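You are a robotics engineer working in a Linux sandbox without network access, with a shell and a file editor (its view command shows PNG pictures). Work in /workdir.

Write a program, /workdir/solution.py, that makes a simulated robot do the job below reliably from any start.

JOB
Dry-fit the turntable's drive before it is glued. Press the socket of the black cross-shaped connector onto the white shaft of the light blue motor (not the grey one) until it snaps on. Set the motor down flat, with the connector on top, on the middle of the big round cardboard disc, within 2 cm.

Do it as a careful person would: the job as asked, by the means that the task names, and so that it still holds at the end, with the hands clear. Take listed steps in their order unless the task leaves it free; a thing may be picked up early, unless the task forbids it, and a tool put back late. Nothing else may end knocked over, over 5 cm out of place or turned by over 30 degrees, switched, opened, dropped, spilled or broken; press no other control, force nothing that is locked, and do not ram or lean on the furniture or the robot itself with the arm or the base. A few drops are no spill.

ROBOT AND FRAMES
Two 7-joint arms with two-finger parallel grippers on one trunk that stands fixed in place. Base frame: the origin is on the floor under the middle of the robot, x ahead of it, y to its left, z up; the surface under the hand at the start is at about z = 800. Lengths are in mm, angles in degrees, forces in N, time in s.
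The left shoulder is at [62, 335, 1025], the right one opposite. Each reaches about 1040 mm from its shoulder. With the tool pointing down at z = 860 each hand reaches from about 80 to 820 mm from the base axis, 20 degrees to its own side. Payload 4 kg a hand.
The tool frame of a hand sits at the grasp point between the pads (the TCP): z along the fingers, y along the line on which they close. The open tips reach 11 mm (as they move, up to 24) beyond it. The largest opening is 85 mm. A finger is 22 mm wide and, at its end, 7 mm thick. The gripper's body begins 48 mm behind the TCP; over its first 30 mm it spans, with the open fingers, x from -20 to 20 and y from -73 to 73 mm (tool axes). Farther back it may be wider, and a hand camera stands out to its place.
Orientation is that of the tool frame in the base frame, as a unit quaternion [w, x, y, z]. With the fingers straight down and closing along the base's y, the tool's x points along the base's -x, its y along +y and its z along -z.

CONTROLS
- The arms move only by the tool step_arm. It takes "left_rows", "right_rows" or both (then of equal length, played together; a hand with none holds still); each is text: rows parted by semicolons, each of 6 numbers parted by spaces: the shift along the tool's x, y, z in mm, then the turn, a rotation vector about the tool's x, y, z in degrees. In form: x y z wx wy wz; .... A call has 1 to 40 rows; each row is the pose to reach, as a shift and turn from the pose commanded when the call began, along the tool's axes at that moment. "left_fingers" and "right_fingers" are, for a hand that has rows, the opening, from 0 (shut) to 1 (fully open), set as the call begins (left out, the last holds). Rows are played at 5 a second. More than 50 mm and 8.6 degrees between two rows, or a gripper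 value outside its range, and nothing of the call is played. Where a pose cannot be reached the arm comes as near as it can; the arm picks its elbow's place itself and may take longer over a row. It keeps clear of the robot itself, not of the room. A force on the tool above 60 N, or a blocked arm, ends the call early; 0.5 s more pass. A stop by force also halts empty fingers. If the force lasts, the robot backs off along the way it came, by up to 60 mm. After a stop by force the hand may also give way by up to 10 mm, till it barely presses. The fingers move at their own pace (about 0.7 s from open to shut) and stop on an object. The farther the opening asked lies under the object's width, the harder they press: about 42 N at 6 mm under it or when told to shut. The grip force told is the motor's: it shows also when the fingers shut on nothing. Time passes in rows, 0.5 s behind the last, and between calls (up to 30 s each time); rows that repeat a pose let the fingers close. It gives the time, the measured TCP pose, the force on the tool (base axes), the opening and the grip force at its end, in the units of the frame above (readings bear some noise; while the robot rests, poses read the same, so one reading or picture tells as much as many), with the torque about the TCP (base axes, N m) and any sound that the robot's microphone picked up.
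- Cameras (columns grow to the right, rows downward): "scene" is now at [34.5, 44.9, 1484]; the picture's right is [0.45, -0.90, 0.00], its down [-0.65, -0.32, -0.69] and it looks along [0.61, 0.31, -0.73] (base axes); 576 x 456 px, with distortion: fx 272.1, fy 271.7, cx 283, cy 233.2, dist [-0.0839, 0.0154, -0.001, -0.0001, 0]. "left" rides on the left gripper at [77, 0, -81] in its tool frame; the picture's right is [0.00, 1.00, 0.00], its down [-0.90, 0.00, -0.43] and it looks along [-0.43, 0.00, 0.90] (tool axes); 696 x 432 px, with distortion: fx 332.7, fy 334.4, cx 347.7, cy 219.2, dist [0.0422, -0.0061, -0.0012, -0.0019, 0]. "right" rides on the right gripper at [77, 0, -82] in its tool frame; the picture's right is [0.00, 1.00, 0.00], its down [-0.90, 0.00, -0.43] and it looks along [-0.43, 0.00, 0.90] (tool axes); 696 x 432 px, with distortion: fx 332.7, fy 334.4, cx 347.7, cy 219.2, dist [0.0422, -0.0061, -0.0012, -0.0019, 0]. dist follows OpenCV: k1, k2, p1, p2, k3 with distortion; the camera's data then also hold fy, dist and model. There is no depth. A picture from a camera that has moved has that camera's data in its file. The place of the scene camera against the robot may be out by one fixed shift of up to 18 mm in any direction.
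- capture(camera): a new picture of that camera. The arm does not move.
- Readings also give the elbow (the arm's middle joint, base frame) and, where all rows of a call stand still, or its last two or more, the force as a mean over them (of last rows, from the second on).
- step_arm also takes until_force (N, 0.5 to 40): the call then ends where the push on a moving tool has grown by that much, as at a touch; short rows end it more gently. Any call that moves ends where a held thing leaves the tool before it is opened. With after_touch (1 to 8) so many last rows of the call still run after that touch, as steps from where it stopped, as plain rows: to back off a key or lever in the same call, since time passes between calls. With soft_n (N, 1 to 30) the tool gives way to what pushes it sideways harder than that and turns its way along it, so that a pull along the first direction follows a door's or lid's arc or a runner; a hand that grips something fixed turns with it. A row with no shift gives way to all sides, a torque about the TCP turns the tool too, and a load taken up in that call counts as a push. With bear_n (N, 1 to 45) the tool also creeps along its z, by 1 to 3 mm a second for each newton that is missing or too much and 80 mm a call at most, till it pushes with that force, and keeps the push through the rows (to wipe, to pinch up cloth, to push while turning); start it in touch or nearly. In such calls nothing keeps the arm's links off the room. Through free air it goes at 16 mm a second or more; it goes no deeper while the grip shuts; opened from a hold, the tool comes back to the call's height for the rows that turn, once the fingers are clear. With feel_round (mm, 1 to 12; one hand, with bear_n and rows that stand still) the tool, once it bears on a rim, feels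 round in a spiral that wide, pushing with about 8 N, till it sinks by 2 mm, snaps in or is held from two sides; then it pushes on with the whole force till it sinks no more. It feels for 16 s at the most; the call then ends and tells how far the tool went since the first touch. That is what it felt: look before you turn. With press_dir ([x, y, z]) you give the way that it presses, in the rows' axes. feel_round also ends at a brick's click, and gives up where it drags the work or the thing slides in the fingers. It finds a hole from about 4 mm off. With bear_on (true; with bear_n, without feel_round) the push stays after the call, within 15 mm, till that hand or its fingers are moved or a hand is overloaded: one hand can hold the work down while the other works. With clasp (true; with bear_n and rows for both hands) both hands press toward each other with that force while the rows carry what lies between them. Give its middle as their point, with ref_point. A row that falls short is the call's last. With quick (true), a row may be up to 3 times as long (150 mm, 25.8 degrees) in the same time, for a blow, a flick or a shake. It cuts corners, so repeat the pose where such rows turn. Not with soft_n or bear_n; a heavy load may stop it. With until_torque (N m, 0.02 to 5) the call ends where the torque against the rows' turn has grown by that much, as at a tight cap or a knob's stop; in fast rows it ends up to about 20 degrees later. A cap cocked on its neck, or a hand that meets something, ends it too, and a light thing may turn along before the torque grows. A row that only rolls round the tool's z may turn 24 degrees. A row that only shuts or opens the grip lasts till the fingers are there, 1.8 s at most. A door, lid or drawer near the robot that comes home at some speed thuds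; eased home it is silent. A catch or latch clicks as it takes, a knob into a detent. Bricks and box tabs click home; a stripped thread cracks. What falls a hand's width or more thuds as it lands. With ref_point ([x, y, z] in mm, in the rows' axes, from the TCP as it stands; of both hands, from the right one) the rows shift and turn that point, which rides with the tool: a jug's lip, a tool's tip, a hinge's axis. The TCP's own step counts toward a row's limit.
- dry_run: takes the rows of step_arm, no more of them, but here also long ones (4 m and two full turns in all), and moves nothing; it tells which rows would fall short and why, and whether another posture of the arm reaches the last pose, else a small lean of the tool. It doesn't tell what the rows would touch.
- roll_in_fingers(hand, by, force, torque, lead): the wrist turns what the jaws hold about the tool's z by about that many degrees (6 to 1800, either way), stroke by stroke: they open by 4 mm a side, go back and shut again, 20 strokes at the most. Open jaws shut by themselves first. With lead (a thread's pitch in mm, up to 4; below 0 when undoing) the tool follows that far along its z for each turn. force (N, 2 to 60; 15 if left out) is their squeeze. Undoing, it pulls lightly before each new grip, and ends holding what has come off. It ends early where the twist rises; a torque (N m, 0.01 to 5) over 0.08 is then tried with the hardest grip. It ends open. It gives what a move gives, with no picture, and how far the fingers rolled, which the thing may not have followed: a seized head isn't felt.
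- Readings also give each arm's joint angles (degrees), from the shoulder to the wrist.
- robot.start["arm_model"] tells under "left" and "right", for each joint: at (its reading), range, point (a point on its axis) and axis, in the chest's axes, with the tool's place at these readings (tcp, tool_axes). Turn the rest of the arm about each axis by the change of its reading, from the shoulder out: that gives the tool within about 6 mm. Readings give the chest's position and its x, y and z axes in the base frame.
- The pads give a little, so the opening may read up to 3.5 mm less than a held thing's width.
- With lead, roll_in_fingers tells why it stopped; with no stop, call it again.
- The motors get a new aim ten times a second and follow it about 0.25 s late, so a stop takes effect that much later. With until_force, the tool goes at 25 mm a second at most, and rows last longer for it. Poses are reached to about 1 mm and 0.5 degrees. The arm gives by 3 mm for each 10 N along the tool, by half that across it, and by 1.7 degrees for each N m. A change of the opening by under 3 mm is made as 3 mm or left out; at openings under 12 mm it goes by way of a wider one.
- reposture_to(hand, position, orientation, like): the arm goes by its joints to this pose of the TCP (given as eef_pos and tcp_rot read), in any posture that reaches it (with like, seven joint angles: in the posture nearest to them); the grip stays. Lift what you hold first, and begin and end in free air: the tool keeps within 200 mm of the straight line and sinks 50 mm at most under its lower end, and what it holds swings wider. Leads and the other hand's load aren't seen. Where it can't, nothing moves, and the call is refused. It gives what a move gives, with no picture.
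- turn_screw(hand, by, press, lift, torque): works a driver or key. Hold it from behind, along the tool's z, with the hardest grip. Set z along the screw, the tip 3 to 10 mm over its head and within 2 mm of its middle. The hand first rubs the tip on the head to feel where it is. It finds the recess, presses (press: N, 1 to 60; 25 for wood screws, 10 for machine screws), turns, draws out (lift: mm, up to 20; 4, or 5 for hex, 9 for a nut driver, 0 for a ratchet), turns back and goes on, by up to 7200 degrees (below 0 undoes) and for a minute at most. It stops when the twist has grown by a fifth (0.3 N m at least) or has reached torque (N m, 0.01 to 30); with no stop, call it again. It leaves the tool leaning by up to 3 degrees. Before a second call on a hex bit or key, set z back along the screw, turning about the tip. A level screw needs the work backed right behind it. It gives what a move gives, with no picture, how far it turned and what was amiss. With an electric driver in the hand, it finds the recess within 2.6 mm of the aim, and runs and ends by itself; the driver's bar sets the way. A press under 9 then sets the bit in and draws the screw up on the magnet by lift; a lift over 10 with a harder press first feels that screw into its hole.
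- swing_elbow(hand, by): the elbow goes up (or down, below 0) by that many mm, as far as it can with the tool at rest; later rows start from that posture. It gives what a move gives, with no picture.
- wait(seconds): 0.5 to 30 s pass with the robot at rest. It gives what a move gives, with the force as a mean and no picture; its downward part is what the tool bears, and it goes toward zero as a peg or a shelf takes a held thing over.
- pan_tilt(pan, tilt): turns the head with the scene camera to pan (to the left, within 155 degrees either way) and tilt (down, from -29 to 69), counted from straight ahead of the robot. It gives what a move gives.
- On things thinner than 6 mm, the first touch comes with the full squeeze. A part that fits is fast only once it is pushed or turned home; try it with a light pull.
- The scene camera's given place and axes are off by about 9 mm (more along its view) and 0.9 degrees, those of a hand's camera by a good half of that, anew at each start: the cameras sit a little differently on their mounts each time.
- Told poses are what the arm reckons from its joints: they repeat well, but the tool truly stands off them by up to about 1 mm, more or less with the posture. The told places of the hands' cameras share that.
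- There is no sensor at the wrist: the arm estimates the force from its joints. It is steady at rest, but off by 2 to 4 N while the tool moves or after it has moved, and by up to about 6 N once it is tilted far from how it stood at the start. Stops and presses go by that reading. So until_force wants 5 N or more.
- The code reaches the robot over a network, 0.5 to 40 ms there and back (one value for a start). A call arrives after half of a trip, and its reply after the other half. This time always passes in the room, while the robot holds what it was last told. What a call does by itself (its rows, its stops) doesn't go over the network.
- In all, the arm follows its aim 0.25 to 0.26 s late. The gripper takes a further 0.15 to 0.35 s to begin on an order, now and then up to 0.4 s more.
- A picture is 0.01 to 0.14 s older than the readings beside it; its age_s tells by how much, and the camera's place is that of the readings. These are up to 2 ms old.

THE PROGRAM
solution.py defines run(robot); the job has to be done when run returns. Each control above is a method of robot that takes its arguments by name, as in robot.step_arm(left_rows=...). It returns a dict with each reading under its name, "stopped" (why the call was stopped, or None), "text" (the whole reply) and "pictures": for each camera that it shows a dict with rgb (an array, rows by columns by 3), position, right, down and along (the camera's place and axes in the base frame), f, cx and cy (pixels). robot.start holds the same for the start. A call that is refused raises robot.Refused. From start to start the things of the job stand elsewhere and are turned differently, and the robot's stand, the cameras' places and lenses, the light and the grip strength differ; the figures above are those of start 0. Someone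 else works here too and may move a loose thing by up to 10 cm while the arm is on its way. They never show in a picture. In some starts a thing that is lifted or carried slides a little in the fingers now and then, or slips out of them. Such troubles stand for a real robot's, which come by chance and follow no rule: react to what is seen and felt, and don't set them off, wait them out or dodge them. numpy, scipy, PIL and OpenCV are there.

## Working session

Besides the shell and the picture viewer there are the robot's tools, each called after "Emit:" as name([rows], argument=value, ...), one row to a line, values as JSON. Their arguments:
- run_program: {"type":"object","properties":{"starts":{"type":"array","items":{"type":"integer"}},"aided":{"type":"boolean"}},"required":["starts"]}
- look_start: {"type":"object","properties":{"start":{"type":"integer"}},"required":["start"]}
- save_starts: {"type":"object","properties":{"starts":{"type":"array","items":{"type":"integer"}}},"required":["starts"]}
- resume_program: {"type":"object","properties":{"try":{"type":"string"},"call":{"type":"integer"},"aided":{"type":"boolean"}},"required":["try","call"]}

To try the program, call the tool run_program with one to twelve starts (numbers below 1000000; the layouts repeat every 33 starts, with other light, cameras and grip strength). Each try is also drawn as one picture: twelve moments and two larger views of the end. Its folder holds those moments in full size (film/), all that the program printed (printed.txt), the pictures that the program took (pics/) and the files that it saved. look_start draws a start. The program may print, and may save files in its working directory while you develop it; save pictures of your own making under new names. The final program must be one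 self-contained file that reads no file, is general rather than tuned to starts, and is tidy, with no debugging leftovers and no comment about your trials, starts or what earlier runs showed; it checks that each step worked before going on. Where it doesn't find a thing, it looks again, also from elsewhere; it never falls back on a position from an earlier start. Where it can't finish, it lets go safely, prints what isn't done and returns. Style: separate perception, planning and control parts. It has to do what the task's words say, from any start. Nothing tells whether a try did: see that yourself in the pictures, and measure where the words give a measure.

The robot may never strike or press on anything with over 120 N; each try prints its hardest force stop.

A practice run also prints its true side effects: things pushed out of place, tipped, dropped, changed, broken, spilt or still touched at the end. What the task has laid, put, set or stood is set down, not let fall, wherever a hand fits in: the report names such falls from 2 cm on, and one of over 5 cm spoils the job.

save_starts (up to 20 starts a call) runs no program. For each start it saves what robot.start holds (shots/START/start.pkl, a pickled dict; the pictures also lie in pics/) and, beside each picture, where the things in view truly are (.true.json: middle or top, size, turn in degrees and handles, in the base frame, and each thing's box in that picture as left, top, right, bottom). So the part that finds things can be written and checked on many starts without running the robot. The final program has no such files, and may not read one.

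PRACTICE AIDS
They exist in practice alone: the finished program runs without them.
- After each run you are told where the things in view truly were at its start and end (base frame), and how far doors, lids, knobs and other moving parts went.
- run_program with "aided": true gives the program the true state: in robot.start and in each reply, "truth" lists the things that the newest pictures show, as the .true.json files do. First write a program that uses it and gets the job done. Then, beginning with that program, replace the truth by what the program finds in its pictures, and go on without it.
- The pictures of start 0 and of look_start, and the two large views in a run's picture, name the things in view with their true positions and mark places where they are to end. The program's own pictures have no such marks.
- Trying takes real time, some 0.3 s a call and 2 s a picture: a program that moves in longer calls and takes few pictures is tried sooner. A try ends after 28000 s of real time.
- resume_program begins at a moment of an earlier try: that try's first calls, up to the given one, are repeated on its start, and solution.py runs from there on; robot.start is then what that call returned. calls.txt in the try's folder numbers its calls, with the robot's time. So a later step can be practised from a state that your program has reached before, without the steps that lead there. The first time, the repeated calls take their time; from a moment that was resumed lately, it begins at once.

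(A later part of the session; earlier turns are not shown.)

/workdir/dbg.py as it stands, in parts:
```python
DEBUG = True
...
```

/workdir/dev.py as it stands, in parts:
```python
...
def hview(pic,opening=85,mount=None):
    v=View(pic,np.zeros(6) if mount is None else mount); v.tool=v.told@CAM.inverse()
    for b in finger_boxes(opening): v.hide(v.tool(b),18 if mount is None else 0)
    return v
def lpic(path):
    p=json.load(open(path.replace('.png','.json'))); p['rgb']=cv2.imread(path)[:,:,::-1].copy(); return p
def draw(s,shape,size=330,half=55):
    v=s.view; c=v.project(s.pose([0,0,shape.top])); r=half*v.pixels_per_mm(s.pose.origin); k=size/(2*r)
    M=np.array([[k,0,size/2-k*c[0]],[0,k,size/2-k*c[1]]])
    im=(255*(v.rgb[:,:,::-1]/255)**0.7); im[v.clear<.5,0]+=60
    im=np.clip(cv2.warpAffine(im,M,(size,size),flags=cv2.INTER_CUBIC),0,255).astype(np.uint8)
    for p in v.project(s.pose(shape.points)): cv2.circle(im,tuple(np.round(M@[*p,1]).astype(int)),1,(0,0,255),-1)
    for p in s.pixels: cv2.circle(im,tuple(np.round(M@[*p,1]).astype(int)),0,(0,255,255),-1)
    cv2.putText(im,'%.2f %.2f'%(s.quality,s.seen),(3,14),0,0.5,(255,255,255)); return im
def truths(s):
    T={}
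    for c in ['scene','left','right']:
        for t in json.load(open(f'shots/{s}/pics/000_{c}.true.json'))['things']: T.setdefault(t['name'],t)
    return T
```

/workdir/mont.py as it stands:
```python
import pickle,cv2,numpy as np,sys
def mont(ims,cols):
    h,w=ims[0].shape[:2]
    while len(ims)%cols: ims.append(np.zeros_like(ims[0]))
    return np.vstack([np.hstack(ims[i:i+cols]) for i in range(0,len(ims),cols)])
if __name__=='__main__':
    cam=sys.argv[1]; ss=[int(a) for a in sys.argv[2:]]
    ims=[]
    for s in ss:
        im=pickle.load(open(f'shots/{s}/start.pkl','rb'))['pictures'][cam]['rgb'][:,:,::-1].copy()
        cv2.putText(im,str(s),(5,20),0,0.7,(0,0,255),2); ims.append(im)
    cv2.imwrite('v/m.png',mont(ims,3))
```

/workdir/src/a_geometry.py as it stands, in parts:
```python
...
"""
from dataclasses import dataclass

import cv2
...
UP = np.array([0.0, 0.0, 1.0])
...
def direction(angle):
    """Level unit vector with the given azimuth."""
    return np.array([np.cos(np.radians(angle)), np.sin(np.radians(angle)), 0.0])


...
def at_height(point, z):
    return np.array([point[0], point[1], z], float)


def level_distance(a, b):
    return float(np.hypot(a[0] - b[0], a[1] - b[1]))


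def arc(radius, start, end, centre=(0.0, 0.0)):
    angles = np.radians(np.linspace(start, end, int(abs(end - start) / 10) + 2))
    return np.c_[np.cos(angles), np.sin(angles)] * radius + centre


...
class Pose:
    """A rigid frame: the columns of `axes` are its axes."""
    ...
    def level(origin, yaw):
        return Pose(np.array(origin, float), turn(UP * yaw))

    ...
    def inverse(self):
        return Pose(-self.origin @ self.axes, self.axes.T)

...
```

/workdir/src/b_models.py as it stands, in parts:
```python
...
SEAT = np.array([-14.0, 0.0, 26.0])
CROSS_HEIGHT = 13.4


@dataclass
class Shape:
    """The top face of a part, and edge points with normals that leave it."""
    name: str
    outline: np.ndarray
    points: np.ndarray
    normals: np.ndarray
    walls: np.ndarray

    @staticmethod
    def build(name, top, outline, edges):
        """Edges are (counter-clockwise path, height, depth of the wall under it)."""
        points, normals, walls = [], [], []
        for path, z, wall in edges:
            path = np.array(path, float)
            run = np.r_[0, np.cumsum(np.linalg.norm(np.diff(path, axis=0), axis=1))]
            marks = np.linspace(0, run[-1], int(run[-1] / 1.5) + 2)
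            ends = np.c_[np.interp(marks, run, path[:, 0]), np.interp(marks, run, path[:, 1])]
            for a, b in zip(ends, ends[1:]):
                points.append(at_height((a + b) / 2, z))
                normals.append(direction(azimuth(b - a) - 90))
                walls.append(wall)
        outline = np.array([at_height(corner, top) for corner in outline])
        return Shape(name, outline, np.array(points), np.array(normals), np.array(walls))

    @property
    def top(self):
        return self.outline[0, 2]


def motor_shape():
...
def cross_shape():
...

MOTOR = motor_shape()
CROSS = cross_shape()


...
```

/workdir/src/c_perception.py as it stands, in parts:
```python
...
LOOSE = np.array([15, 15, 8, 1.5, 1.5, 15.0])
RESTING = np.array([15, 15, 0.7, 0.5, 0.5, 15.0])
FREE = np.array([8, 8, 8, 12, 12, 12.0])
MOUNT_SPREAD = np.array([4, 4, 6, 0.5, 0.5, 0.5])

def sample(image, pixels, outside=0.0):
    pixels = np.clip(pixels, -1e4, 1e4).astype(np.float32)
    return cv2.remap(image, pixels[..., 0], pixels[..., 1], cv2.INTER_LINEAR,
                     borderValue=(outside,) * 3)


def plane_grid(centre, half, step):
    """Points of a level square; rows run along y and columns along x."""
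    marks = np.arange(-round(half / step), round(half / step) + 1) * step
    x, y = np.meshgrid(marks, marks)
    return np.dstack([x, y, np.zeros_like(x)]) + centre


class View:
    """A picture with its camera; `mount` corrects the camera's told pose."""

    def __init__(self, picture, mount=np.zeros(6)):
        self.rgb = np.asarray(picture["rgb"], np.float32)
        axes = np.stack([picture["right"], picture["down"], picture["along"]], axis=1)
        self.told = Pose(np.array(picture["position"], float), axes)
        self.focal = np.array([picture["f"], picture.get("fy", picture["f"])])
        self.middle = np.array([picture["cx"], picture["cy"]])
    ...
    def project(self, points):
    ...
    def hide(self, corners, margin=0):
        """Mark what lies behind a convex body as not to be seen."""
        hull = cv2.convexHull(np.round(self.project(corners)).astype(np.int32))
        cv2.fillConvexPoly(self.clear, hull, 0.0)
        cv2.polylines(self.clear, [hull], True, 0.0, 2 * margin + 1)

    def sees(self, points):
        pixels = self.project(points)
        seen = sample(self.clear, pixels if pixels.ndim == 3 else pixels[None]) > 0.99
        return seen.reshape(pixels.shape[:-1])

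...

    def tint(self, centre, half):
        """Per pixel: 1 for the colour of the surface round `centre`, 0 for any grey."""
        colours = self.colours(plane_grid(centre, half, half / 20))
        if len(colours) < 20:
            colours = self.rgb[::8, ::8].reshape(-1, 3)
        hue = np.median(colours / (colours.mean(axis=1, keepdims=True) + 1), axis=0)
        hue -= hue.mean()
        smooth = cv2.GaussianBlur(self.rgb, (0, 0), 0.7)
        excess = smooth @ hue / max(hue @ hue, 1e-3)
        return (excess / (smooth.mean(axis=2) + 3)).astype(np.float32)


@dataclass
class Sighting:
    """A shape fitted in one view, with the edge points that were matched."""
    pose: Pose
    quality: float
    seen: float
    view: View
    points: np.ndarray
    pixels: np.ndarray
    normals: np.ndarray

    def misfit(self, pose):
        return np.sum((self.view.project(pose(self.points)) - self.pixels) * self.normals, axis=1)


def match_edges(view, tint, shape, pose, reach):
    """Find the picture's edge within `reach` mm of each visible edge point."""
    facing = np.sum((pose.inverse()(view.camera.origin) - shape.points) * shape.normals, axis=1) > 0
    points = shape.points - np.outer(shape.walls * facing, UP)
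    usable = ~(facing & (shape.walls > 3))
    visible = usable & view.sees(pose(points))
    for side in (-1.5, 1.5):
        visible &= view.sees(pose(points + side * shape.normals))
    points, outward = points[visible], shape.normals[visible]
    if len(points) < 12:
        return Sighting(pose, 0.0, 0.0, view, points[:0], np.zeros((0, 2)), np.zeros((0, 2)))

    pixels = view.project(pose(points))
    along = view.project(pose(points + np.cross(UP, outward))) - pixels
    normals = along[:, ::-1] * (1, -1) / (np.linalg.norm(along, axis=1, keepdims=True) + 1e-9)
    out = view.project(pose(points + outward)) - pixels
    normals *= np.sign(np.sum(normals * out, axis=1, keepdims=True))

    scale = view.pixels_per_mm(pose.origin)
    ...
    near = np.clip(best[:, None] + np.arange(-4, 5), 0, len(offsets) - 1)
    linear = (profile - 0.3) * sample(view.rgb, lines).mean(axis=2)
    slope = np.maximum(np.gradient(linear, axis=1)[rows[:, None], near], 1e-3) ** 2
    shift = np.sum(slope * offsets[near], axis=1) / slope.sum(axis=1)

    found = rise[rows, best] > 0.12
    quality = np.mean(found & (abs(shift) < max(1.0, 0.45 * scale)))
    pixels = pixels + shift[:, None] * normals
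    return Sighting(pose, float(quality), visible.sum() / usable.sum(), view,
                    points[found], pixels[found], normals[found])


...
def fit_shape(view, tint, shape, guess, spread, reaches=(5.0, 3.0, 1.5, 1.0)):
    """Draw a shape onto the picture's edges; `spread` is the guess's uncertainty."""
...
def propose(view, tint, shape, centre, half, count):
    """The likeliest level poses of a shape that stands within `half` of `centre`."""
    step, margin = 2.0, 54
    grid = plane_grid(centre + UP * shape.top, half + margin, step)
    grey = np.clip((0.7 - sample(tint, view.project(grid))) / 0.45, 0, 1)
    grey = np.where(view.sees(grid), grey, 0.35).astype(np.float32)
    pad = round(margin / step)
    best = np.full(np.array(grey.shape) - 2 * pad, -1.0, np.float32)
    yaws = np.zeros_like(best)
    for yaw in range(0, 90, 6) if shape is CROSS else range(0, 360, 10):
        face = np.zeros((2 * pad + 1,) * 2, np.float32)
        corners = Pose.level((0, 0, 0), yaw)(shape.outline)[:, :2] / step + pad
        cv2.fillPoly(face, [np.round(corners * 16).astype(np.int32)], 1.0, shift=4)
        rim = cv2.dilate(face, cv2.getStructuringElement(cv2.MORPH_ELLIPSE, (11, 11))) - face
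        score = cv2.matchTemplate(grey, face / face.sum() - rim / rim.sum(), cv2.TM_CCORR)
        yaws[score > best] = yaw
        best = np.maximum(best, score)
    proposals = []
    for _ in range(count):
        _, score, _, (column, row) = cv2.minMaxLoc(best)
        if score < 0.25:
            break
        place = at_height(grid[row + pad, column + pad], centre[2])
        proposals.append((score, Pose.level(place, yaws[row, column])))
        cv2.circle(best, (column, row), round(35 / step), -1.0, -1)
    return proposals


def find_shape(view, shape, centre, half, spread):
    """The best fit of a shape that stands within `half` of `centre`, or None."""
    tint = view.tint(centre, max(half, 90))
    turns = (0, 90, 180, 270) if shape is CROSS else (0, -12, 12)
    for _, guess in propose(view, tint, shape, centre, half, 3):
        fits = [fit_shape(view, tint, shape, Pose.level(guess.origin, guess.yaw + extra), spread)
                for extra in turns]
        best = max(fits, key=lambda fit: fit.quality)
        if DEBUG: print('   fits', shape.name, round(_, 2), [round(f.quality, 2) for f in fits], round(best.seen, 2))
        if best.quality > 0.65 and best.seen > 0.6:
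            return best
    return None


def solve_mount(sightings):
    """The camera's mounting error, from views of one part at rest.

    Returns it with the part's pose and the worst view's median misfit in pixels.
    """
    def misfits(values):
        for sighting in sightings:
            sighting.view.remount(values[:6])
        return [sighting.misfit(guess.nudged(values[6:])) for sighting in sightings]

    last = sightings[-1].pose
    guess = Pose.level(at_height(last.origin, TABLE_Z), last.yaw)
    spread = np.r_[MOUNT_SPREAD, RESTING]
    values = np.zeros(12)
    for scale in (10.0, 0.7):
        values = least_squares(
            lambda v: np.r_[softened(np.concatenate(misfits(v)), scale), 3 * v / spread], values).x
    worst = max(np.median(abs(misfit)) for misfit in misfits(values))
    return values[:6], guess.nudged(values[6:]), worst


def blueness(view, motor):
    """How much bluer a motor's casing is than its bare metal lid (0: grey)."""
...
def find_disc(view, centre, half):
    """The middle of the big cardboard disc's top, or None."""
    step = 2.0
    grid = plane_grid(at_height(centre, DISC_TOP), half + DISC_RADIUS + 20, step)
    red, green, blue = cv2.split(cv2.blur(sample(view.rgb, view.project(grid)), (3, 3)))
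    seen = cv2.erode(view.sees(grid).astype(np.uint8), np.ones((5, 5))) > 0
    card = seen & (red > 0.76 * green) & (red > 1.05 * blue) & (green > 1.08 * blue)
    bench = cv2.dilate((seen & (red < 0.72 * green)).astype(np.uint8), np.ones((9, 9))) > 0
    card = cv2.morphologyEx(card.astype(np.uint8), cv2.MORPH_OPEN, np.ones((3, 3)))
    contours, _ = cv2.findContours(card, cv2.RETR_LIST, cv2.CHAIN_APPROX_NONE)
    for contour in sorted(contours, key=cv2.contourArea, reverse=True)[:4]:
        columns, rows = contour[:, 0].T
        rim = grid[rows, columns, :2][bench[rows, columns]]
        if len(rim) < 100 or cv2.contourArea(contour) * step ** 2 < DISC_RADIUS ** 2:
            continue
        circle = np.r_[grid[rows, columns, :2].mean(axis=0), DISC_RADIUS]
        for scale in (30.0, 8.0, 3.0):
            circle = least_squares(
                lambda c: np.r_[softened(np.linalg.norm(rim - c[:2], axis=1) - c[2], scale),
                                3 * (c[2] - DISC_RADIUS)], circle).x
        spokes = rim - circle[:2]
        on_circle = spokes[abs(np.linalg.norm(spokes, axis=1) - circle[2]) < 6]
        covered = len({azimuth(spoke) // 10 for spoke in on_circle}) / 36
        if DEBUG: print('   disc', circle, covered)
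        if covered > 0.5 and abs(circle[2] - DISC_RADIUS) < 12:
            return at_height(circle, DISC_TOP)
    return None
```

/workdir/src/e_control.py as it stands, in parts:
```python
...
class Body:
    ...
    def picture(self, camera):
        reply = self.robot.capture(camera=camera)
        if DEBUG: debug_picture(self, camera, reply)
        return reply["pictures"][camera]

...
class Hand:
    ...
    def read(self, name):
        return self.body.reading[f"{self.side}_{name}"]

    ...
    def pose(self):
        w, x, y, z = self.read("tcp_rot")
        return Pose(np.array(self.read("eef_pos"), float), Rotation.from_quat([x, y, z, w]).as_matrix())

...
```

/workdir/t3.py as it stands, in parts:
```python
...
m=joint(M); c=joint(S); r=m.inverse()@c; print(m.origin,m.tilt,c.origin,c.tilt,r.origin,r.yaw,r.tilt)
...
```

```bash
cd /workdir && cat src/d_planning.py src/e_control.py dbg.py p8.py dev.py
```

```text
# =============================================================================
# Planning
# =============================================================================

SHOULDERS = {"left": np.array([62.0, 335.0, 1025.0]), "right": np.array([62.0, -335.0, 1025.0])}
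WRIST_BACK = 310.0
WRIST_REACH = (290.0, 716.0)
FINGERS_DOWN = np.diag([1.0, -1.0, -1.0])
CAMERA_PLACE = np.array([77.0, 0.0, -82.0])
CAMERA_ALONG = np.array([-0.43, 0.0, 0.90])

CROSS_GRIP_HEIGHT = 26.0
HOVER = 46.0


def tool_pose(point, heading, lean=0.0):
    """Fingers down, the camera toward `heading`; the tips swing that way by `lean`."""
    return Pose(np.array(point, float), turn(UP * heading) @ turn([0, -lean, 0]) @ FINGERS_DOWN)


def heading_of(tool):
    return azimuth(tool.axes[:, 1]) + 90.0


def outward(side, point):
    """The azimuth of a point from the shoulder: the middle of the wrist's range."""
    return azimuth(point - SHOULDERS[side])


def twist_of(side, tool):
    return wrap(heading_of(tool) - outward(side, tool.origin))


def raised(pose, by):
    return Pose(pose.origin + UP * by, pose.axes)


def reachable(side, *tools):
    for tool in tools:
        span = np.linalg.norm(tool([0, 0, -WRIST_BACK]) - SHOULDERS[side])
        limit = np.interp(180 - tool.tilt, [10, 30], [150, 60])
        if not WRIST_REACH[0] < span < WRIST_REACH[1] or abs(twist_of(side, tool)) > limit:
            return False
    return True


def park_pose(side):
    point = np.array([400.0, np.copysign(500.0, SHOULDERS[side][1]), 1050.0])
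    return tool_pose(point, outward(side, point))


def viewing_pose(side, target, distance, twist=0.0):
    """The most upright pose whose camera looks at `target`, or None."""
    for lean in range(0, 61, 10):
        axes = tool_pose(target, outward(side, target) + twist, lean).axes
        tool = Pose(target - axes @ (CAMERA_PLACE + distance * CAMERA_ALONG), axes)
        tool = raised(tool, max(0.0, TABLE_Z + 75 - tool.origin[2]))
        if reachable(side, tool):
            return tool
    return None


def cross_grips():
    """Tool poses in the connector's frame, with each finger between two arms."""
    return [tool_pose(UP * CROSS_GRIP_HEIGHT, heading) for heading in (47, -43, 137, -133)]


# =============================================================================
# Control
# =============================================================================

FULL_OPENING = 85.0
TOUCH_FORCE = 7.0


class Setback(Exception):
    """A step did not work; the job lets go, looks again and retries."""


class Body:
    """The robot, with its latest readings and the sounds it has heard."""

    def __init__(self, robot):
        self.robot = robot
        self.reading = robot.start
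        self.sounds = []

    def call(self, control, **arguments):
        try:
            self.reading = getattr(self.robot, control)(**arguments)
        except self.robot.Refused as refusal:
            raise Setback(f"{control} was refused: {refusal}") from refusal
        if self.reading.get("heard"):
            self.sounds.append(str(self.reading["heard"]))
        if DEBUG: debug_call(self, control, arguments)
        return self.reading

    def picture(self, camera):
        reply = self.robot.capture(camera=camera)
        if DEBUG: debug_picture(self, camera, reply)
        return reply["pictures"][camera]

    def overview(self, pan, tilt):
        self.call("pan_tilt", pan=pan, tilt=tilt)
        self.call("wait", seconds=0.5)
        return View(self.picture("scene"))


class Hand:
    """One arm with its gripper and camera."""

    def __init__(self, body, side):
        self.body = body
        self.side = side
        self.mount = None
        self.aim = self.pose

    def read(self, name):
        return self.body.reading[f"{self.side}_{name}"]

    @property
    def pose(self):
        w, x, y, z = self.read("tcp_rot")
        return Pose(np.array(self.read("eef_pos"), float), Rotation.from_quat([x, y, z, w]).as_matrix())

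    @property
    def opening(self):
        return float(self.read("opening"))

    def look(self):
        known = self.mount is not None
        view = View(self.body.picture(self.side), self.mount if known else np.zeros(6))
        for corners in finger_boxes(self.opening):
            view.hide(self.pose(corners), 1 if known else 18)
        return view

    def play(self, poses, opening=None, **options):
        """Play poses as rows and keep track of the commanded pose; tell why it stopped."""
        rows = []
        for pose in poses:
            relative = self.aim.inverse() @ pose
            row = np.r_[relative.origin, Rotation.from_matrix(relative.axes).as_rotvec(degrees=True)]
            rows.append(" ".join(f"{value:.3f}" for value in row))
        arguments = {f"{self.side}_rows": "; ".join(rows), **options}
        if opening is not None:
            arguments[f"{self.side}_fingers"] = opening / FULL_OPENING
        stopped = self.body.call("step_arm", **arguments)["stopped"]
        lost_track = stopped or "bear_n" in options or "out of reach" in self.body.reading["text"]
        self.aim = self.pose if lost_track else poses[-1]
        return stopped

    def path_to(self, goal, step):
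        """A straight path that turns the wrist through the middle of its range."""
        roll = self.read("joint angles")[6] * (1 if self.side == "right" else -1)
        first = outward(self.side, self.aim.origin) + roll
        first += wrap(heading_of(self.aim) - first)
        swing = outward(self.side, goal.origin) + twist_of(self.side, goal) - first
        rest = Rotation.from_matrix(self.aim.axes.T @ turn(-UP * swing) @ goal.axes)
        rest = rest.as_rotvec(degrees=True)
        shift = goal.origin - self.aim.origin
        count = int(max(np.linalg.norm(shift) / step, (abs(swing) + np.linalg.norm(rest)) / 8)) + 1
        return [Pose(self.aim.origin + shift * u, turn(UP * swing * u) @ self.aim.axes @ turn(rest * u))
                for u in np.arange(1, count + 1) / count]

    def move(self, goal, opening=None, step=40.0):
        """Move through free air and make sure that the hand arrived."""
        poses = self.path_to(goal, step) + [goal]
        for start in range(0, len(poses), 20):
            stopped = self.play(poses[start:start + 20], opening)
            if stopped:
                raise Setback(f"the {self.side} hand was stopped: {stopped}")
        error = self.pose.origin - goal.origin
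        if np.linalg.norm(error) > 8:
            raise Setback(f"the {self.side} hand did not arrive")
        slant = Rotation.from_matrix(self.pose.axes @ self.aim.axes.T).as_rotvec(degrees=True)
        self.aim = self.aim.nudged(0.3 * np.r_[self.pose.origin - self.aim.origin, slant])

    def feel_toward(self, goal, force=TOUCH_FORCE, step=4.0):
        """Move slowly until something is touched; tell whether that happened."""
        poses = self.path_to(goal, step)
        for start in range(0, len(poses), 40):
            stopped = self.play(poses[start:start + 40], until_force=force)
            if stopped and "as much as was asked" not in stopped:
                raise Setback(f"the {self.side} hand was stopped: {stopped}")
            if stopped:
                return True
        return False

    def bear_down(self, force, seconds):
        """Push along the tool with a set force."""
        return self.play([self.aim] * round(5 * seconds), bear_n=force)

    def set_fingers(self, opening):
        self.play([self.aim], opening)


DEBUG = True
import pickle
np.set_printoptions(precision=1, suppress=True, linewidth=200)
_n = [0]
def debug_call(body, control, a):
    L = body.reading
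    for side in ('left', 'right'):
        if side + '_rows' in a:
            w, x, y, z = L[side + '_tcp_rot']; P = Pose(np.array(L[side + '_eef_pos']), Rotation.from_quat([x, y, z, w]).as_matrix())
            print('  %s t%.1f' % (side[0].upper(), L['time_s']), P.origin, 'h%.0f l%.1f' % (wrap(heading_of(P)), 180 - P.tilt), 'F', L[side + '_force'], 'op', L[side + '_opening'],
                  {k[-12:]: round(v, 2) if isinstance(v, float) else v for k, v in a.items() if 'rows' not in k} or '', (L['stopped'] or '')[:90],
                  {k: v for k, v in L.items() if k not in body.robot.start and k != 'truth' and 'allow' not in k and 'mean' not in k and 'stopped' not in k} or '')
def debug_picture(body, camera, reply):
    _n[0] += 1
    T = [(t['name'][:10], t['centre'], t.get('yaw'), t.get('tilt')) for t in reply.get('truth', []) if 'blue t' in t['name'] or 'cross' in t['name']]
    print('  pic', _n[0], camera, body.reading.get(camera + '_opening', ''), T or '')
def pp(p): return '%s yaw %.1f tilt %.1f' % (p.origin, p.yaw, p.tilt)


def run(robot):
    global DEBUG
    DEBUG=False
    body=Body(robot); R=Hand(body,'right'); L=Hand(body,'left')
    L.move(park_pose('left')); R.move(park_pose('right'))
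    v=body.overview(0,50); c0=np.array([620,50,800.])
    c=spot_candidates(v,CROSS,c0,500)[0]; m=spot_candidates(v,MOTOR,c0,500)[0]
    S=[]
    for d,tw in ((260,0),(170,-90),(170,0),(170,90)):
        R.move(viewing_pose('right',c,d,tw)); S.append(find_shape(R.look(),CROSS,c,130,LOOSE)); c=at_height(S[-1].pose.origin,800)
    R.mount,cross,w=solve_mount(S); P_(R.mount,pp(cross),w)
    R.move(viewing_pose('right',m,200)); s=find_shape(R.look(),MOTOR,m,130,RESTING); motor=Pose.level(at_height(s.pose.origin,800),s.pose.yaw); P_(pp(motor),blueness(s.view,motor))
    G=cross_grips(); g=[g for g in (G[0],G[3],G[1]) if reachable('right',cross@g,motor@g)][0]
    R.move(raised(cross@g,46),51); R.feel_toward(cross@g); R.set_fingers(0); held=R.pose.inverse()@cross
    R.move(raised(cross@g,42))
    P_('held0',pp(g@held),heading_of(g),R.opening)
    def measure():
        nonlocal motor,held
        h=heading_of(motor@g)
        R.move(tool_pose(at_height(motor.origin-36*direction(h),870),h))
        v=R.look(); t=v.tint(motor.origin,100)
        s=fit_shape(v,t,MOTOR,motor,np.array([15,15,.05,.05,.05,15])); P_('  motor',pp(s.pose),'%.2f'%(s.quality),'moved',s.pose(SEAT)-motor(SEAT),end=''); motor=Pose.level(at_height(s.pose.origin,800),s.pose.yaw)
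        s=fit_shape(v,t,CROSS,R.pose@held,np.array([3,3,3,5,5,5.])); held=R.pose.inverse()@s.pose; P_(' held',pp(g@held),'%.2f'%(s.quality))
    rel=lambda P:Pose.level(-SHAFT_TOP,0)@motor.inverse()@P@held
    measure()
    goal=motor@Pose.level(SHAFT_TOP,0)@held.inverse()
    R.move(raised(goal,3)); log=['%s F0 %.1f'%(rel(R.pose).origin,R.read('force')[2])]
    for d in np.arange(0,40,1.5):
        R.play([raised(goal,-d)]); log.append('%.1f/%.0fN%s'%(rel(R.pose).origin[2],R.read('force')[2],body.reading.get('heard','')))
        if d==1.5: log.append(str(rel(R.pose).origin[:2]))
        if R.read('force')[2]>24: break
    P_('PUSH',' '.join(log),R.opening,rel(R.pose).origin)

def P_(*a,**k):
    with open('log.txt','a') as f: print(*a,**k,file=f)
import glob,json,pickle,numpy as np,cv2
np.set_printoptions(precision=2,suppress=True,linewidth=160)
DEBUG=False
for f in sorted(glob.glob('/workdir/src/[a-f]_*.py')): exec(compile(open(f).read(),f,'exec'))
from mont import mont
def ld(d,n): return pickle.load(open(f'runs/{d}/{n}.pkl','rb'))
CAM=Pose(np.array([77,0,-81.5]),np.array([[0,1,0],[-.9023,0,-.4311],[-.4311,0,.9023]]).T)
def hview(pic,opening=85,mount=None):
    v=View(pic,np.zeros(6) if mount is None else mount); v.tool=v.told@CAM.inverse()
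    for b in finger_boxes(opening): v.hide(v.tool(b),18 if mount is None else 0)
    return v
def lpic(path):
    p=json.load(open(path.replace('.png','.json'))); p['rgb']=cv2.imread(path)[:,:,::-1].copy(); return p
def draw(s,shape,size=330,half=55):
    v=s.view; c=v.project(s.pose([0,0,shape.top])); r=half*v.pixels_per_mm(s.pose.origin); k=size/(2*r)
    M=np.array([[k,0,size/2-k*c[0]],[0,k,size/2-k*c[1]]])
    im=(255*(v.rgb[:,:,::-1]/255)**0.7); im[v.clear<.5,0]+=60
    im=np.clip(cv2.warpAffine(im,M,(size,size),flags=cv2.INTER_CUBIC),0,255).astype(np.uint8)
    for p in v.project(s.pose(shape.points)): cv2.circle(im,tuple(np.round(M@[*p,1]).astype(int)),1,(0,0,255),-1)
    for p in s.pixels: cv2.circle(im,tuple(np.round(M@[*p,1]).astype(int)),0,(0,255,255),-1)
    cv2.putText(im,'%.2f %.2f'%(s.quality,s.seen),(3,14),0,0.5,(255,255,255)); return im
def truths(s):
    T={}
    for c in ['scene','left','right']:
        for t in json.load(open(f'shots/{s}/pics/000_{c}.true.json'))['things']: T.setdefault(t['name'],t)
    return T
```

```bash
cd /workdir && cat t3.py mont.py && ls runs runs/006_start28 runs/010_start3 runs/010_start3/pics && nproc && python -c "
from dev import *
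D=[]
for s in range(33):
    T=truths(s); g=lambda k:[t for n,t in T.items() if k in n]
    try: m,c=g('blue t')[0],g('cross')[0]; D.append(round(level_distance(m['centre'],c['centre'])))
    except Exception as e: D.append(None)
print(D)
print({n:(t.get('size')) for n,t in T.items()})
"
```

```text
from dev import *
ims=[]; S=[];M=[]
F=sorted(glob.glob('runs/008_start28/pics/*right.png'))
for tw,f in zip((-100,0,100),F[-3:]):
    rgb,o,a,mount,mo,my=pickle.load(open('runs/008_start28/s%d.pkl'%tw,'rb'))
    v=hview(lpic(f),85,mount); t=v.tint(np.array([454,4,800.]),100)
    m0=Pose.level([454,4,800],179)
    c=fit_shape(v,t,CROSS,m0@Pose.level(SEAT,-2),np.array([5,5,.5,1,1,10])); S.append(c); ims.append(draw(c,CROSS,400))
    for k in range(4): v.hide(c.pose(Pose.level([0,0,0],90*k)(box((0,41),(-6,6),(10,13.4)))))
    v.hide(c.pose(box((-9,9),(-9,9),(-5,13))))
    m=fit_shape(v,t,MOTOR,m0,RESTING); M.append(m); r=m.pose.inverse()@c.pose; print(r.origin,r.yaw,r.tilt,m.quality,m.seen); ims.append(draw(m,MOTOR,400))
def joint(S):
    g=S[0].pose; return g.nudged(least_squares(lambda c:softened(np.concatenate([s.misfit(g.nudged(c)) for s in S]),.7),np.zeros(6)).x)
m=joint(M); c=joint(S); r=m.inverse()@c; print(m.origin,m.tilt,c.origin,c.tilt,r.origin,r.yaw,r.tilt)
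ims+= [cv2.resize(cv2.imread(F[i])[:,130:562],(400,400)) for i in (6,7)]
cv2.imwrite('v/m.png',mont(ims,4))
import pickle,cv2,numpy as np,sys
def mont(ims,cols):
    h,w=ims[0].shape[:2]
    while len(ims)%cols: ims.append(np.zeros_like(ims[0]))
    return np.vstack([np.hstack(ims[i:i+cols]) for i in range(0,len(ims),cols)])
if __name__=='__main__':
    cam=sys.argv[1]; ss=[int(a) for a in sys.argv[2:]]
    ims=[]
    for s in ss:
        im=pickle.load(open(f'shots/{s}/start.pkl','rb'))['pictures'][cam]['rgb'][:,:,::-1].copy()
        cv2.putText(im,str(s),(5,20),0,0.7,(0,0,255),2); ims.append(im)
    cv2.imwrite('v/m.png',mont(ims,3))
runs:
003_start6
004_start6
005_start4
006_start28
007_start2
008_start28
009_start2
009_start28
009_start3
009_start5
010_start10
010_start13
010_start14
010_start20
010_start21
010_start3
010_start5
010_start9

runs/006_start28:
calls.txt
film
film.png
g0.pkl
g1.pkl
g2.pkl
g3.pkl
g4.pkl
pics
printed.txt
solution.py
t0.pkl
t1.pkl
t2.pkl
t3.pkl

runs/010_start3:
calls.txt
film
film.png
log.txt
pics
printed.txt
solution.py

runs/010_start3/pics:
000_left.json
000_left.png
000_right.json
000_right.png
000_scene.json
000_scene.png
009_scene.json
009_scene.png
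011_right.json
011_right.png
014_right.json
014_right.png
016_right.json
016_right.png
019_right.json
019_right.png
021_right.json
021_right.png
029_right.json
029_right.png
2
[401, 323, 186, 190, 312, 137, 268, 339, 393, 149, 167, 285, 377, 122, 138, 217, 428, 266, 384, 217, 156, 153, 237, 429, 143, 278, 411, 277, 120, 154, 395, 373, 216]
{'blue motor shaft': None, 'blue turntable motor': [65.0, 66.0, 25.0], 'cardboard disc middle': [100.0, 100.0], 'black cross connector': [77.0, 77.0, 14.0], 'big cardboard offcut': [160.0, 160.0, 4.0], 'super glue tube': [17.0, 11.0, 76.0], 'super glue tube cap': [10.0, 9.0, 24.0], 'pencil': [172.0, 8.0, 8.0], 'middle black plastic scrap': [36.0, 8.0, 3.0], 'small cardboard offcut': [160.0, 100.0, 4.0]}
```

```bash
cd /workdir && cp -r src src_old && python - <<'EOF'
import re
p='src/b_models.py'; s=open(p).read()
s=s.replace('''    """The top face of a part, and edge points with normals that leave it."""
    name: str
    outline: np.ndarray
''','''    """Level outlines of a part, and edge points with normals that leave it."""
    name: str
    outlines: list
''')
s=s.replace("return Shape(name, outline, np.array(points)","return Shape(name, [outline], np.array(points)")
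s=s.replace("return self.outline[0, 2]","return self.outlines[0][0, 2]")
s=s.replace('''MOTOR = motor_shape()
CROSS = cross_shape()
''','''def drive_shape(motor, cross):
    """The motor with the connector on its shaft."""
    casing = [np.array([at_height(point, z) for point in arc(23, 0, 360)]) for z in (0, 10)]
    return Shape("drive", motor.outlines + casing + [cross.outlines[0] + SEAT],
                 np.vstack([motor.points, cross.points + SEAT]),
                 np.vstack([motor.normals, cross.normals]), np.r_[motor.walls, cross.walls])


MOTOR = motor_shape()
CROSS = cross_shape()
DRIVE = drive_shape(MOTOR, CROSS)
''')
s=s.replace("@dataclass\nclass Shape","@dataclass(eq=False)\nclass Shape")
open(p,'w').write(s)

p='src/c_perception.py'; s=open(p).read()
s=s.replace('''class View:''','''def is_card(colours):
    red, green, blue = np.moveaxis(colours, -1, 0)
    return (red > 0.76 * green) & (red > 1.05 * blue) & (green > 1.08 * blue)


def is_bench(colours):
    return colours[..., 0] < 0.72 * colours[..., 1]


class View:''')
old=s[s.index('    def tint(self'):s.index('@dataclass\nclass Sighting')]
new='''    def tint(self, centre, half):
        """Per pixel: 1 for the colours of the surfaces round `centre`, 0 for any grey."""
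        colours = self.colours(plane_grid(centre, half, half / 20))
        smooth = cv2.GaussianBlur(self.rgb, (0, 0), 0.7)
        excess = np.full(self.clear.shape, -1e3)
        for kind in (is_bench(colours), is_card(colours)):
            if kind.sum() > 0.1 * len(kind):
                hue = np.median(colours[kind] / (colours[kind].mean(axis=1, keepdims=True) + 1), axis=0)
                hue -= hue.mean()
                excess = np.maximum(excess, smooth @ hue / max(hue @ hue, 1e-3))
        return (excess / (smooth.mean(axis=2) + 3)).astype(np.float32)


'''
s=s.replace(old,new)
s=s.replace('''    pose: Pose
    quality: float''','''    shape: Shape
    pose: Pose
    quality: float''')
s=s.replace('''    usable = ~(facing & (shape.walls > 3))
''','''    usable = ~(facing & (shape.walls > 3))
    if len(shape.outlines) > 1:
        usable &= ~in_silhouette(view, shape, pose, points + 2.5 * shape.normals)
''')
s=s.replace('''def match_edges(''','''def in_silhouette(view, shape, pose, points):
    """Which of these points of a shape's frame the shape covers in the picture."""
    mask = np.zeros_like(view.clear)
    for outline in shape.outlines:
        cv2.fillPoly(mask, [np.round(view.project(pose(outline))).astype(np.int32)], 1.0)
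    return sample(mask, view.project(pose(points))[None])[0] > 0.5


def match_edges(''')
s=s.replace("return Sighting(pose, 0.0","return Sighting(shape, pose, 0.0").replace("return Sighting(pose, float","return Sighting(shape, pose, float")
s=s.replace('''        corners = Pose.level((0, 0, 0), yaw)(shape.outline)[:, :2] / step + pad
        cv2.fillPoly(face, [np.round(corners * 16).astype(np.int32)], 1.0, shift=4)
''','''        for outline in shape.outlines:
            corners = Pose.level((0, 0, 0), yaw)(outline)[:, :2] / step + pad
            cv2.fillPoly(face, [np.round(corners * 16).astype(np.int32)], 1.0, shift=4)
''')
s=s.replace('''    red, green, blue = cv2.split(cv2.blur(sample(view.rgb, view.project(grid)), (3, 3)))
''','''    colours = cv2.blur(sample(view.rgb, view.project(grid)), (3, 3))
''')
s=s.replace('''    card = seen & (red > 0.76 * green) & (red > 1.05 * blue) & (green > 1.08 * blue)
    bench = cv2.dilate((seen & (red < 0.72 * green)).astype(np.uint8), np.ones((9, 9))) > 0
    card = cv2.morphologyEx(card.astype(np.uint8), cv2.MORPH_OPEN, np.ones((3, 3)))
''','''    bench = cv2.dilate((seen & is_bench(colours)).astype(np.uint8), np.ones((9, 9))) > 0
    card = (seen & is_card(colours)).astype(np.uint8)
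    card = cv2.morphologyEx(card, cv2.MORPH_OPEN, np.ones((3, 3)))
''')
s=re.sub(r'\n *if DEBUG:.*','',s)
open(p,'w').write(s)
p='src/e_control.py'; s=open(p).read(); s=re.sub(r'\n *if DEBUG:.*','',s); open(p,'w').write(s)
EOF
cat > t4.py <<'EOF'
from dev import *
ims=[]
V=[]
for tw,f in zip((-100,0,100),sorted(glob.glob('runs/008_start28/pics/*right.png'))[-3:]):
    rgb,o,a,mount,mo,my=pickle.load(open('runs/008_start28/s%d.pkl'%tw,'rb'))
    V.append((hview(lpic(f),85,mount),np.array([454,4,800.])))
d=truths(28)['cardboard disc middle']; print(d)
F=sorted(glob.glob('runs/006_start28/pics/*right.png')); print(F[-4:])
V.append((hview(lpic(F[-1]),51,mount),at_height(d.get('centre',d.get('top')),804)))
for v,c in V:
    t=v.tint(c,100)
    for sh in (MOTOR,DRIVE):
        sc,g=propose(v,t,sh,c,130,3)[0]
        f=fit_shape(v,t,sh,g,LOOSE); print(sh.name,round(sc,2),f.pose.origin,round(f.pose.yaw),f.quality,f.seen,blueness(v,f.pose))
    ims+= [draw(f,DRIVE,400), cv2.cvtColor(cv2.resize(np.clip(t[:,130:562]*128+64,0,255).astype(np.uint8),(400,400)),cv2.COLOR_GRAY2BGR)]
cv2.imwrite('v/m.png',mont(ims,4))
EOF
python t4.py
```

```text
{'name': 'cardboard disc middle', 'top': [800.0, 0.0, 804.0], 'size': [100.0, 100.0], 'yaw': -90.0}
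['runs/006_start28/pics/045_right.png', 'runs/006_start28/pics/047_right.png', 'runs/006_start28/pics/051_right.png', 'runs/006_start28/pics/052_right.png']
motor 0.76 [452.37   3.62 800.58] 179 0.5433070866141733 1.0 0.1818373203277588
drive 0.84 [452.68   3.69 800.26] 177 0.7065217391304348 1.0 0.1621713638305664
motor 0.76 [452.69   4.57 800.26] 178 0.5354330708661418 1.0 0.16755974292755127
drive 0.78 [452.95   4.29 800.46] 177 0.8081395348837209 1.0 0.23257935047149658
motor 0.72 [452.41   4.87 801.12] 178 0.5826771653543307 1.0 0.3233402967453003
drive 0.69 [452.19   4.62 800.95] 178 0.900990099009901 1.0 0.36672985553741455
motor 0.72 [810.37   6.8  804.2 ] -156 0.4672131147540984 1.0 0.379852294921875
drive 0.68 [811.82   7.48 803.94] -153 0.3415841584158416 1.0 0.2855250835418701
```

View /workdir/v/m.png

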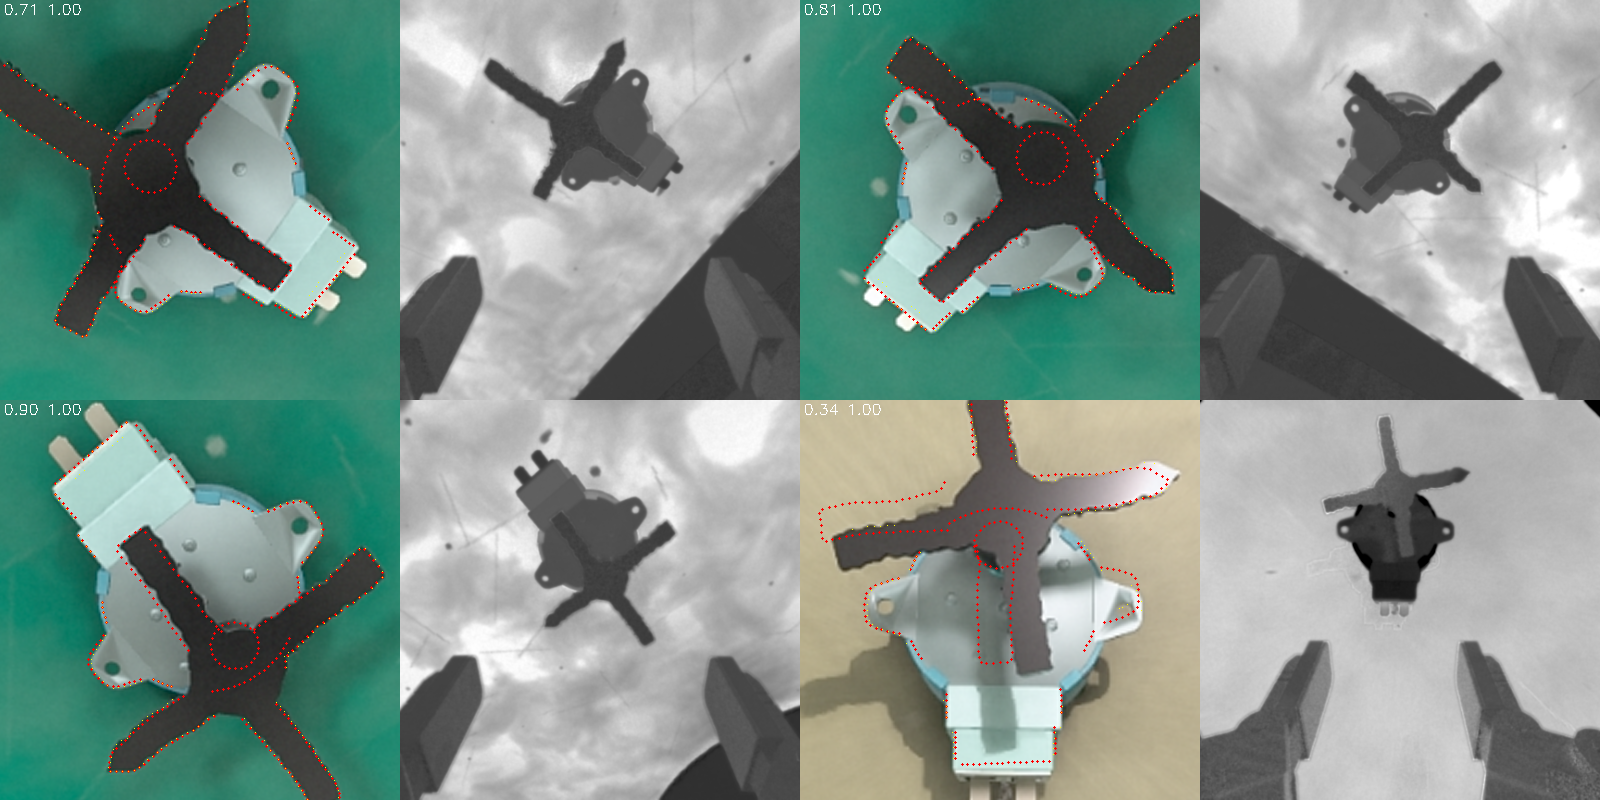

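```bash
cd /workdir && cp src_old/b_models.py src/b_models.py && python - <<'EOF'
import re
p='src/a_geometry.py'; s=open(p).read()
s=s.replace('from dataclasses import dataclass\n','from copy import copy\nfrom dataclasses import dataclass\n'); open(p,'w').write(s)
p='src/b_models.py'; s=open(p).read()
s=s.replace("@dataclass\nclass Shape","@dataclass(eq=False)\nclass Shape").replace("CROSS_HEIGHT = 13.4\n","CROSS_HEIGHT = 13.4\nHUB_RADIUS = 8.0\n")
open(p,'w').write(s)
p='src/c_perception.py'; s=open(p).read()
s=s.replace(s[s.index('def in_silhouette'):s.index('def match_edges')],'')
s=s.replace('''    if len(shape.outlines) > 1:
        usable &= ~in_silhouette(view, shape, pose, points + 2.5 * shape.normals)
''','')
s=s.replace('''        for outline in shape.outlines:
            corners = Pose.level((0, 0, 0), yaw)(outline)[:, :2] / step + pad
            cv2.fillPoly(face, [np.round(corners * 16).astype(np.int32)], 1.0, shift=4)
''','''        corners = Pose.level((0, 0, 0), yaw)(shape.outline)[:, :2] / step + pad
        cv2.fillPoly(face, [np.round(corners * 16).astype(np.int32)], 1.0, shift=4)
''')
s=s.replace("return Sighting(shape, pose","return Sighting(pose").replace("    shape: Shape\n    pose: Pose\n","    pose: Pose\n")
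s=s.replace('''    """A shape fitted in one view, with the edge points that were matched."""
''','''    """A shape fitted in one view, with the edge points that were matched.

    `rider` is the pose of the connector if that was seen on a motor's shaft.
    """
''')
s=s.replace('''    normals: np.ndarray

    def misfit''','''    normals: np.ndarray
    rider: Pose = None

    def misfit''')
s=s.replace('''    def sees(self, points):''','''    def without_cross(self, cross):
        """A copy in which what lies behind the connector is not to be seen."""
        view = copy(self)
        view.clear = self.clear.copy()
        for corner, following in zip(CROSS.outline, np.roll(CROSS.outline, 1, axis=0)):
            view.hide(cross([corner, following, UP * CROSS_HEIGHT]), 1)
        view.hide(cross([HUB_RADIUS * direction(a) + z * UP
                         for a in range(0, 360, 30) for z in (-5, CROSS_HEIGHT)]), 1)
        return view

    def sees(self, points):''')
old=s[s.index('def find_shape'):s.index('def solve_mount')]
new='''def best_fit(view, tint, shape, guess, spread, turns):
    fits = [fit_shape(view, tint, shape, guess @ Pose.level((0, 0, 0), yaw), spread) for yaw in turns]
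    return max(fits, key=lambda fit: fit.quality)


def fit_motor(view, tint, guess, spread):
    """Fit a motor, whether or not the connector is on its shaft."""
    motor = best_fit(view, tint, MOTOR, guess, spread, (0, -12, 12))
    rider = best_fit(view, tint, CROSS, motor.pose @ Pose.level(SEAT, 0), ON_SHAFT, (0, -15, 15))
    if rider.quality > 0.35 and level_distance(rider.pose.origin, motor.pose(SEAT)) < 7:
        motor = best_fit(view.without_cross(rider.pose), tint, MOTOR, motor.pose, spread, (0, -8, 8))
        motor.rider = rider.pose
    return motor


def find_shape(view, shape, centre, half, spread):
    """The best fit of a shape that stands within `half` of `centre`, or None."""
    for _, guess in propose(view, view.tint(centre, max(half, 90)), shape, centre, half, 3):
        tint = view.tint(guess.origin, 70)
        if shape is MOTOR:
            fit = fit_motor(view, tint, guess, spread)
        else:
            fit = best_fit(view, tint, shape, guess, spread, (0, 90, 180, 270))
        if fit.quality > 0.62 and fit.seen > (0.35 if fit.rider else 0.6):
            return fit
    return None


'''
s=s.replace(old,new)
s=s.replace("FREE = np.array([8, 8, 8, 12, 12, 12.0])\n","ON_SHAFT = np.array([1.5, 1.5, 2, 1, 1, 15.0])\nIN_FINGERS = np.array([3, 3, 3, 5, 5, 5.0])\n")
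open(p,'w').write(s)
s=open('t4.py').read()
a=s.index("    for sh in (MOTOR,DRIVE)"); b=s.index("    ims+=")
s=s[:a]+'''    sc,g=propose(v,t,MOTOR,c,130,3)[0]
    t0=time.time(); f=fit_motor(v,t,g,LOOSE); r=best_fit(v,t,CROSS,f.pose@Pose.level(SEAT,0),ON_SHAFT,(0,-15,15))
    print(round(sc,2),f.pose.origin,round(f.pose.yaw),'%.2f %.2f blue %.2f rider %.2f'%(f.quality,f.seen,blueness(f.view,f.pose),r.quality),(f.pose.inverse()@r.pose).origin,(f.pose.inverse()@r.pose).yaw,time.time()-t0)
'''+s[b:].replace('DRIVE','MOTOR')
s=s.replace("for v,c in V:","V.append((hview(lpic('runs/010_start3/pics/021_right.png')),None)); V.append((hview(lpic(sorted(glob.glob('runs/007_start2/pics/*right.png'))[-1])),None))\nimport time\nfor v,c in V:\n    if c is None: o,a=v.camera.origin,v.camera.axes[:,2]; c=o+a*(800-o[2])/a[2]")
open('t4.py','w').write(s)
EOF
python t4.py
```

```text
{'name': 'cardboard disc middle', 'top': [800.0, 0.0, 804.0], 'size': [100.0, 100.0], 'yaw': -90.0}
['runs/006_start28/pics/045_right.png', 'runs/006_start28/pics/047_right.png', 'runs/006_start28/pics/051_right.png', 'runs/006_start28/pics/052_right.png']
0.76 [452.3    3.54 800.5 ] 179 0.88 0.54 blue 0.26 rider 0.64 [-13.68   0.42  26.  ] -2.289623309398583 0.29813432693481445
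0.76 [452.74   4.68 800.4 ] 178 0.88 0.53 blue 0.31 rider 0.57 [-13.45  -0.09  26.22] -1.3340505714969224 0.2877795696258545
0.72 [452.52   5.03 801.27] 178 0.90 0.64 blue 0.38 rider 0.74 [-14.03  -0.09  25.56] -1.1531943957479303 0.27932262420654297
0.72 [810.47   6.85 804.18] -156 0.75 0.62 blue 0.43 rider 0.71 [-14.17   0.19  25.29] 10.805011447181961 0.2933213710784912
0.41 [439.31  70.64 796.53] 14 0.64 0.41 blue 0.24 rider 0.02 [-14.  -0.  26.] 1.3510329202292389e-15 0.07841682434082031
0.67 [1040.51  163.08  812.24] -151 0.77 1.00 blue -0.01 rider 0.04 [-15.97   1.52  29.18] 16.170582649085535 0.20856642723083496
```

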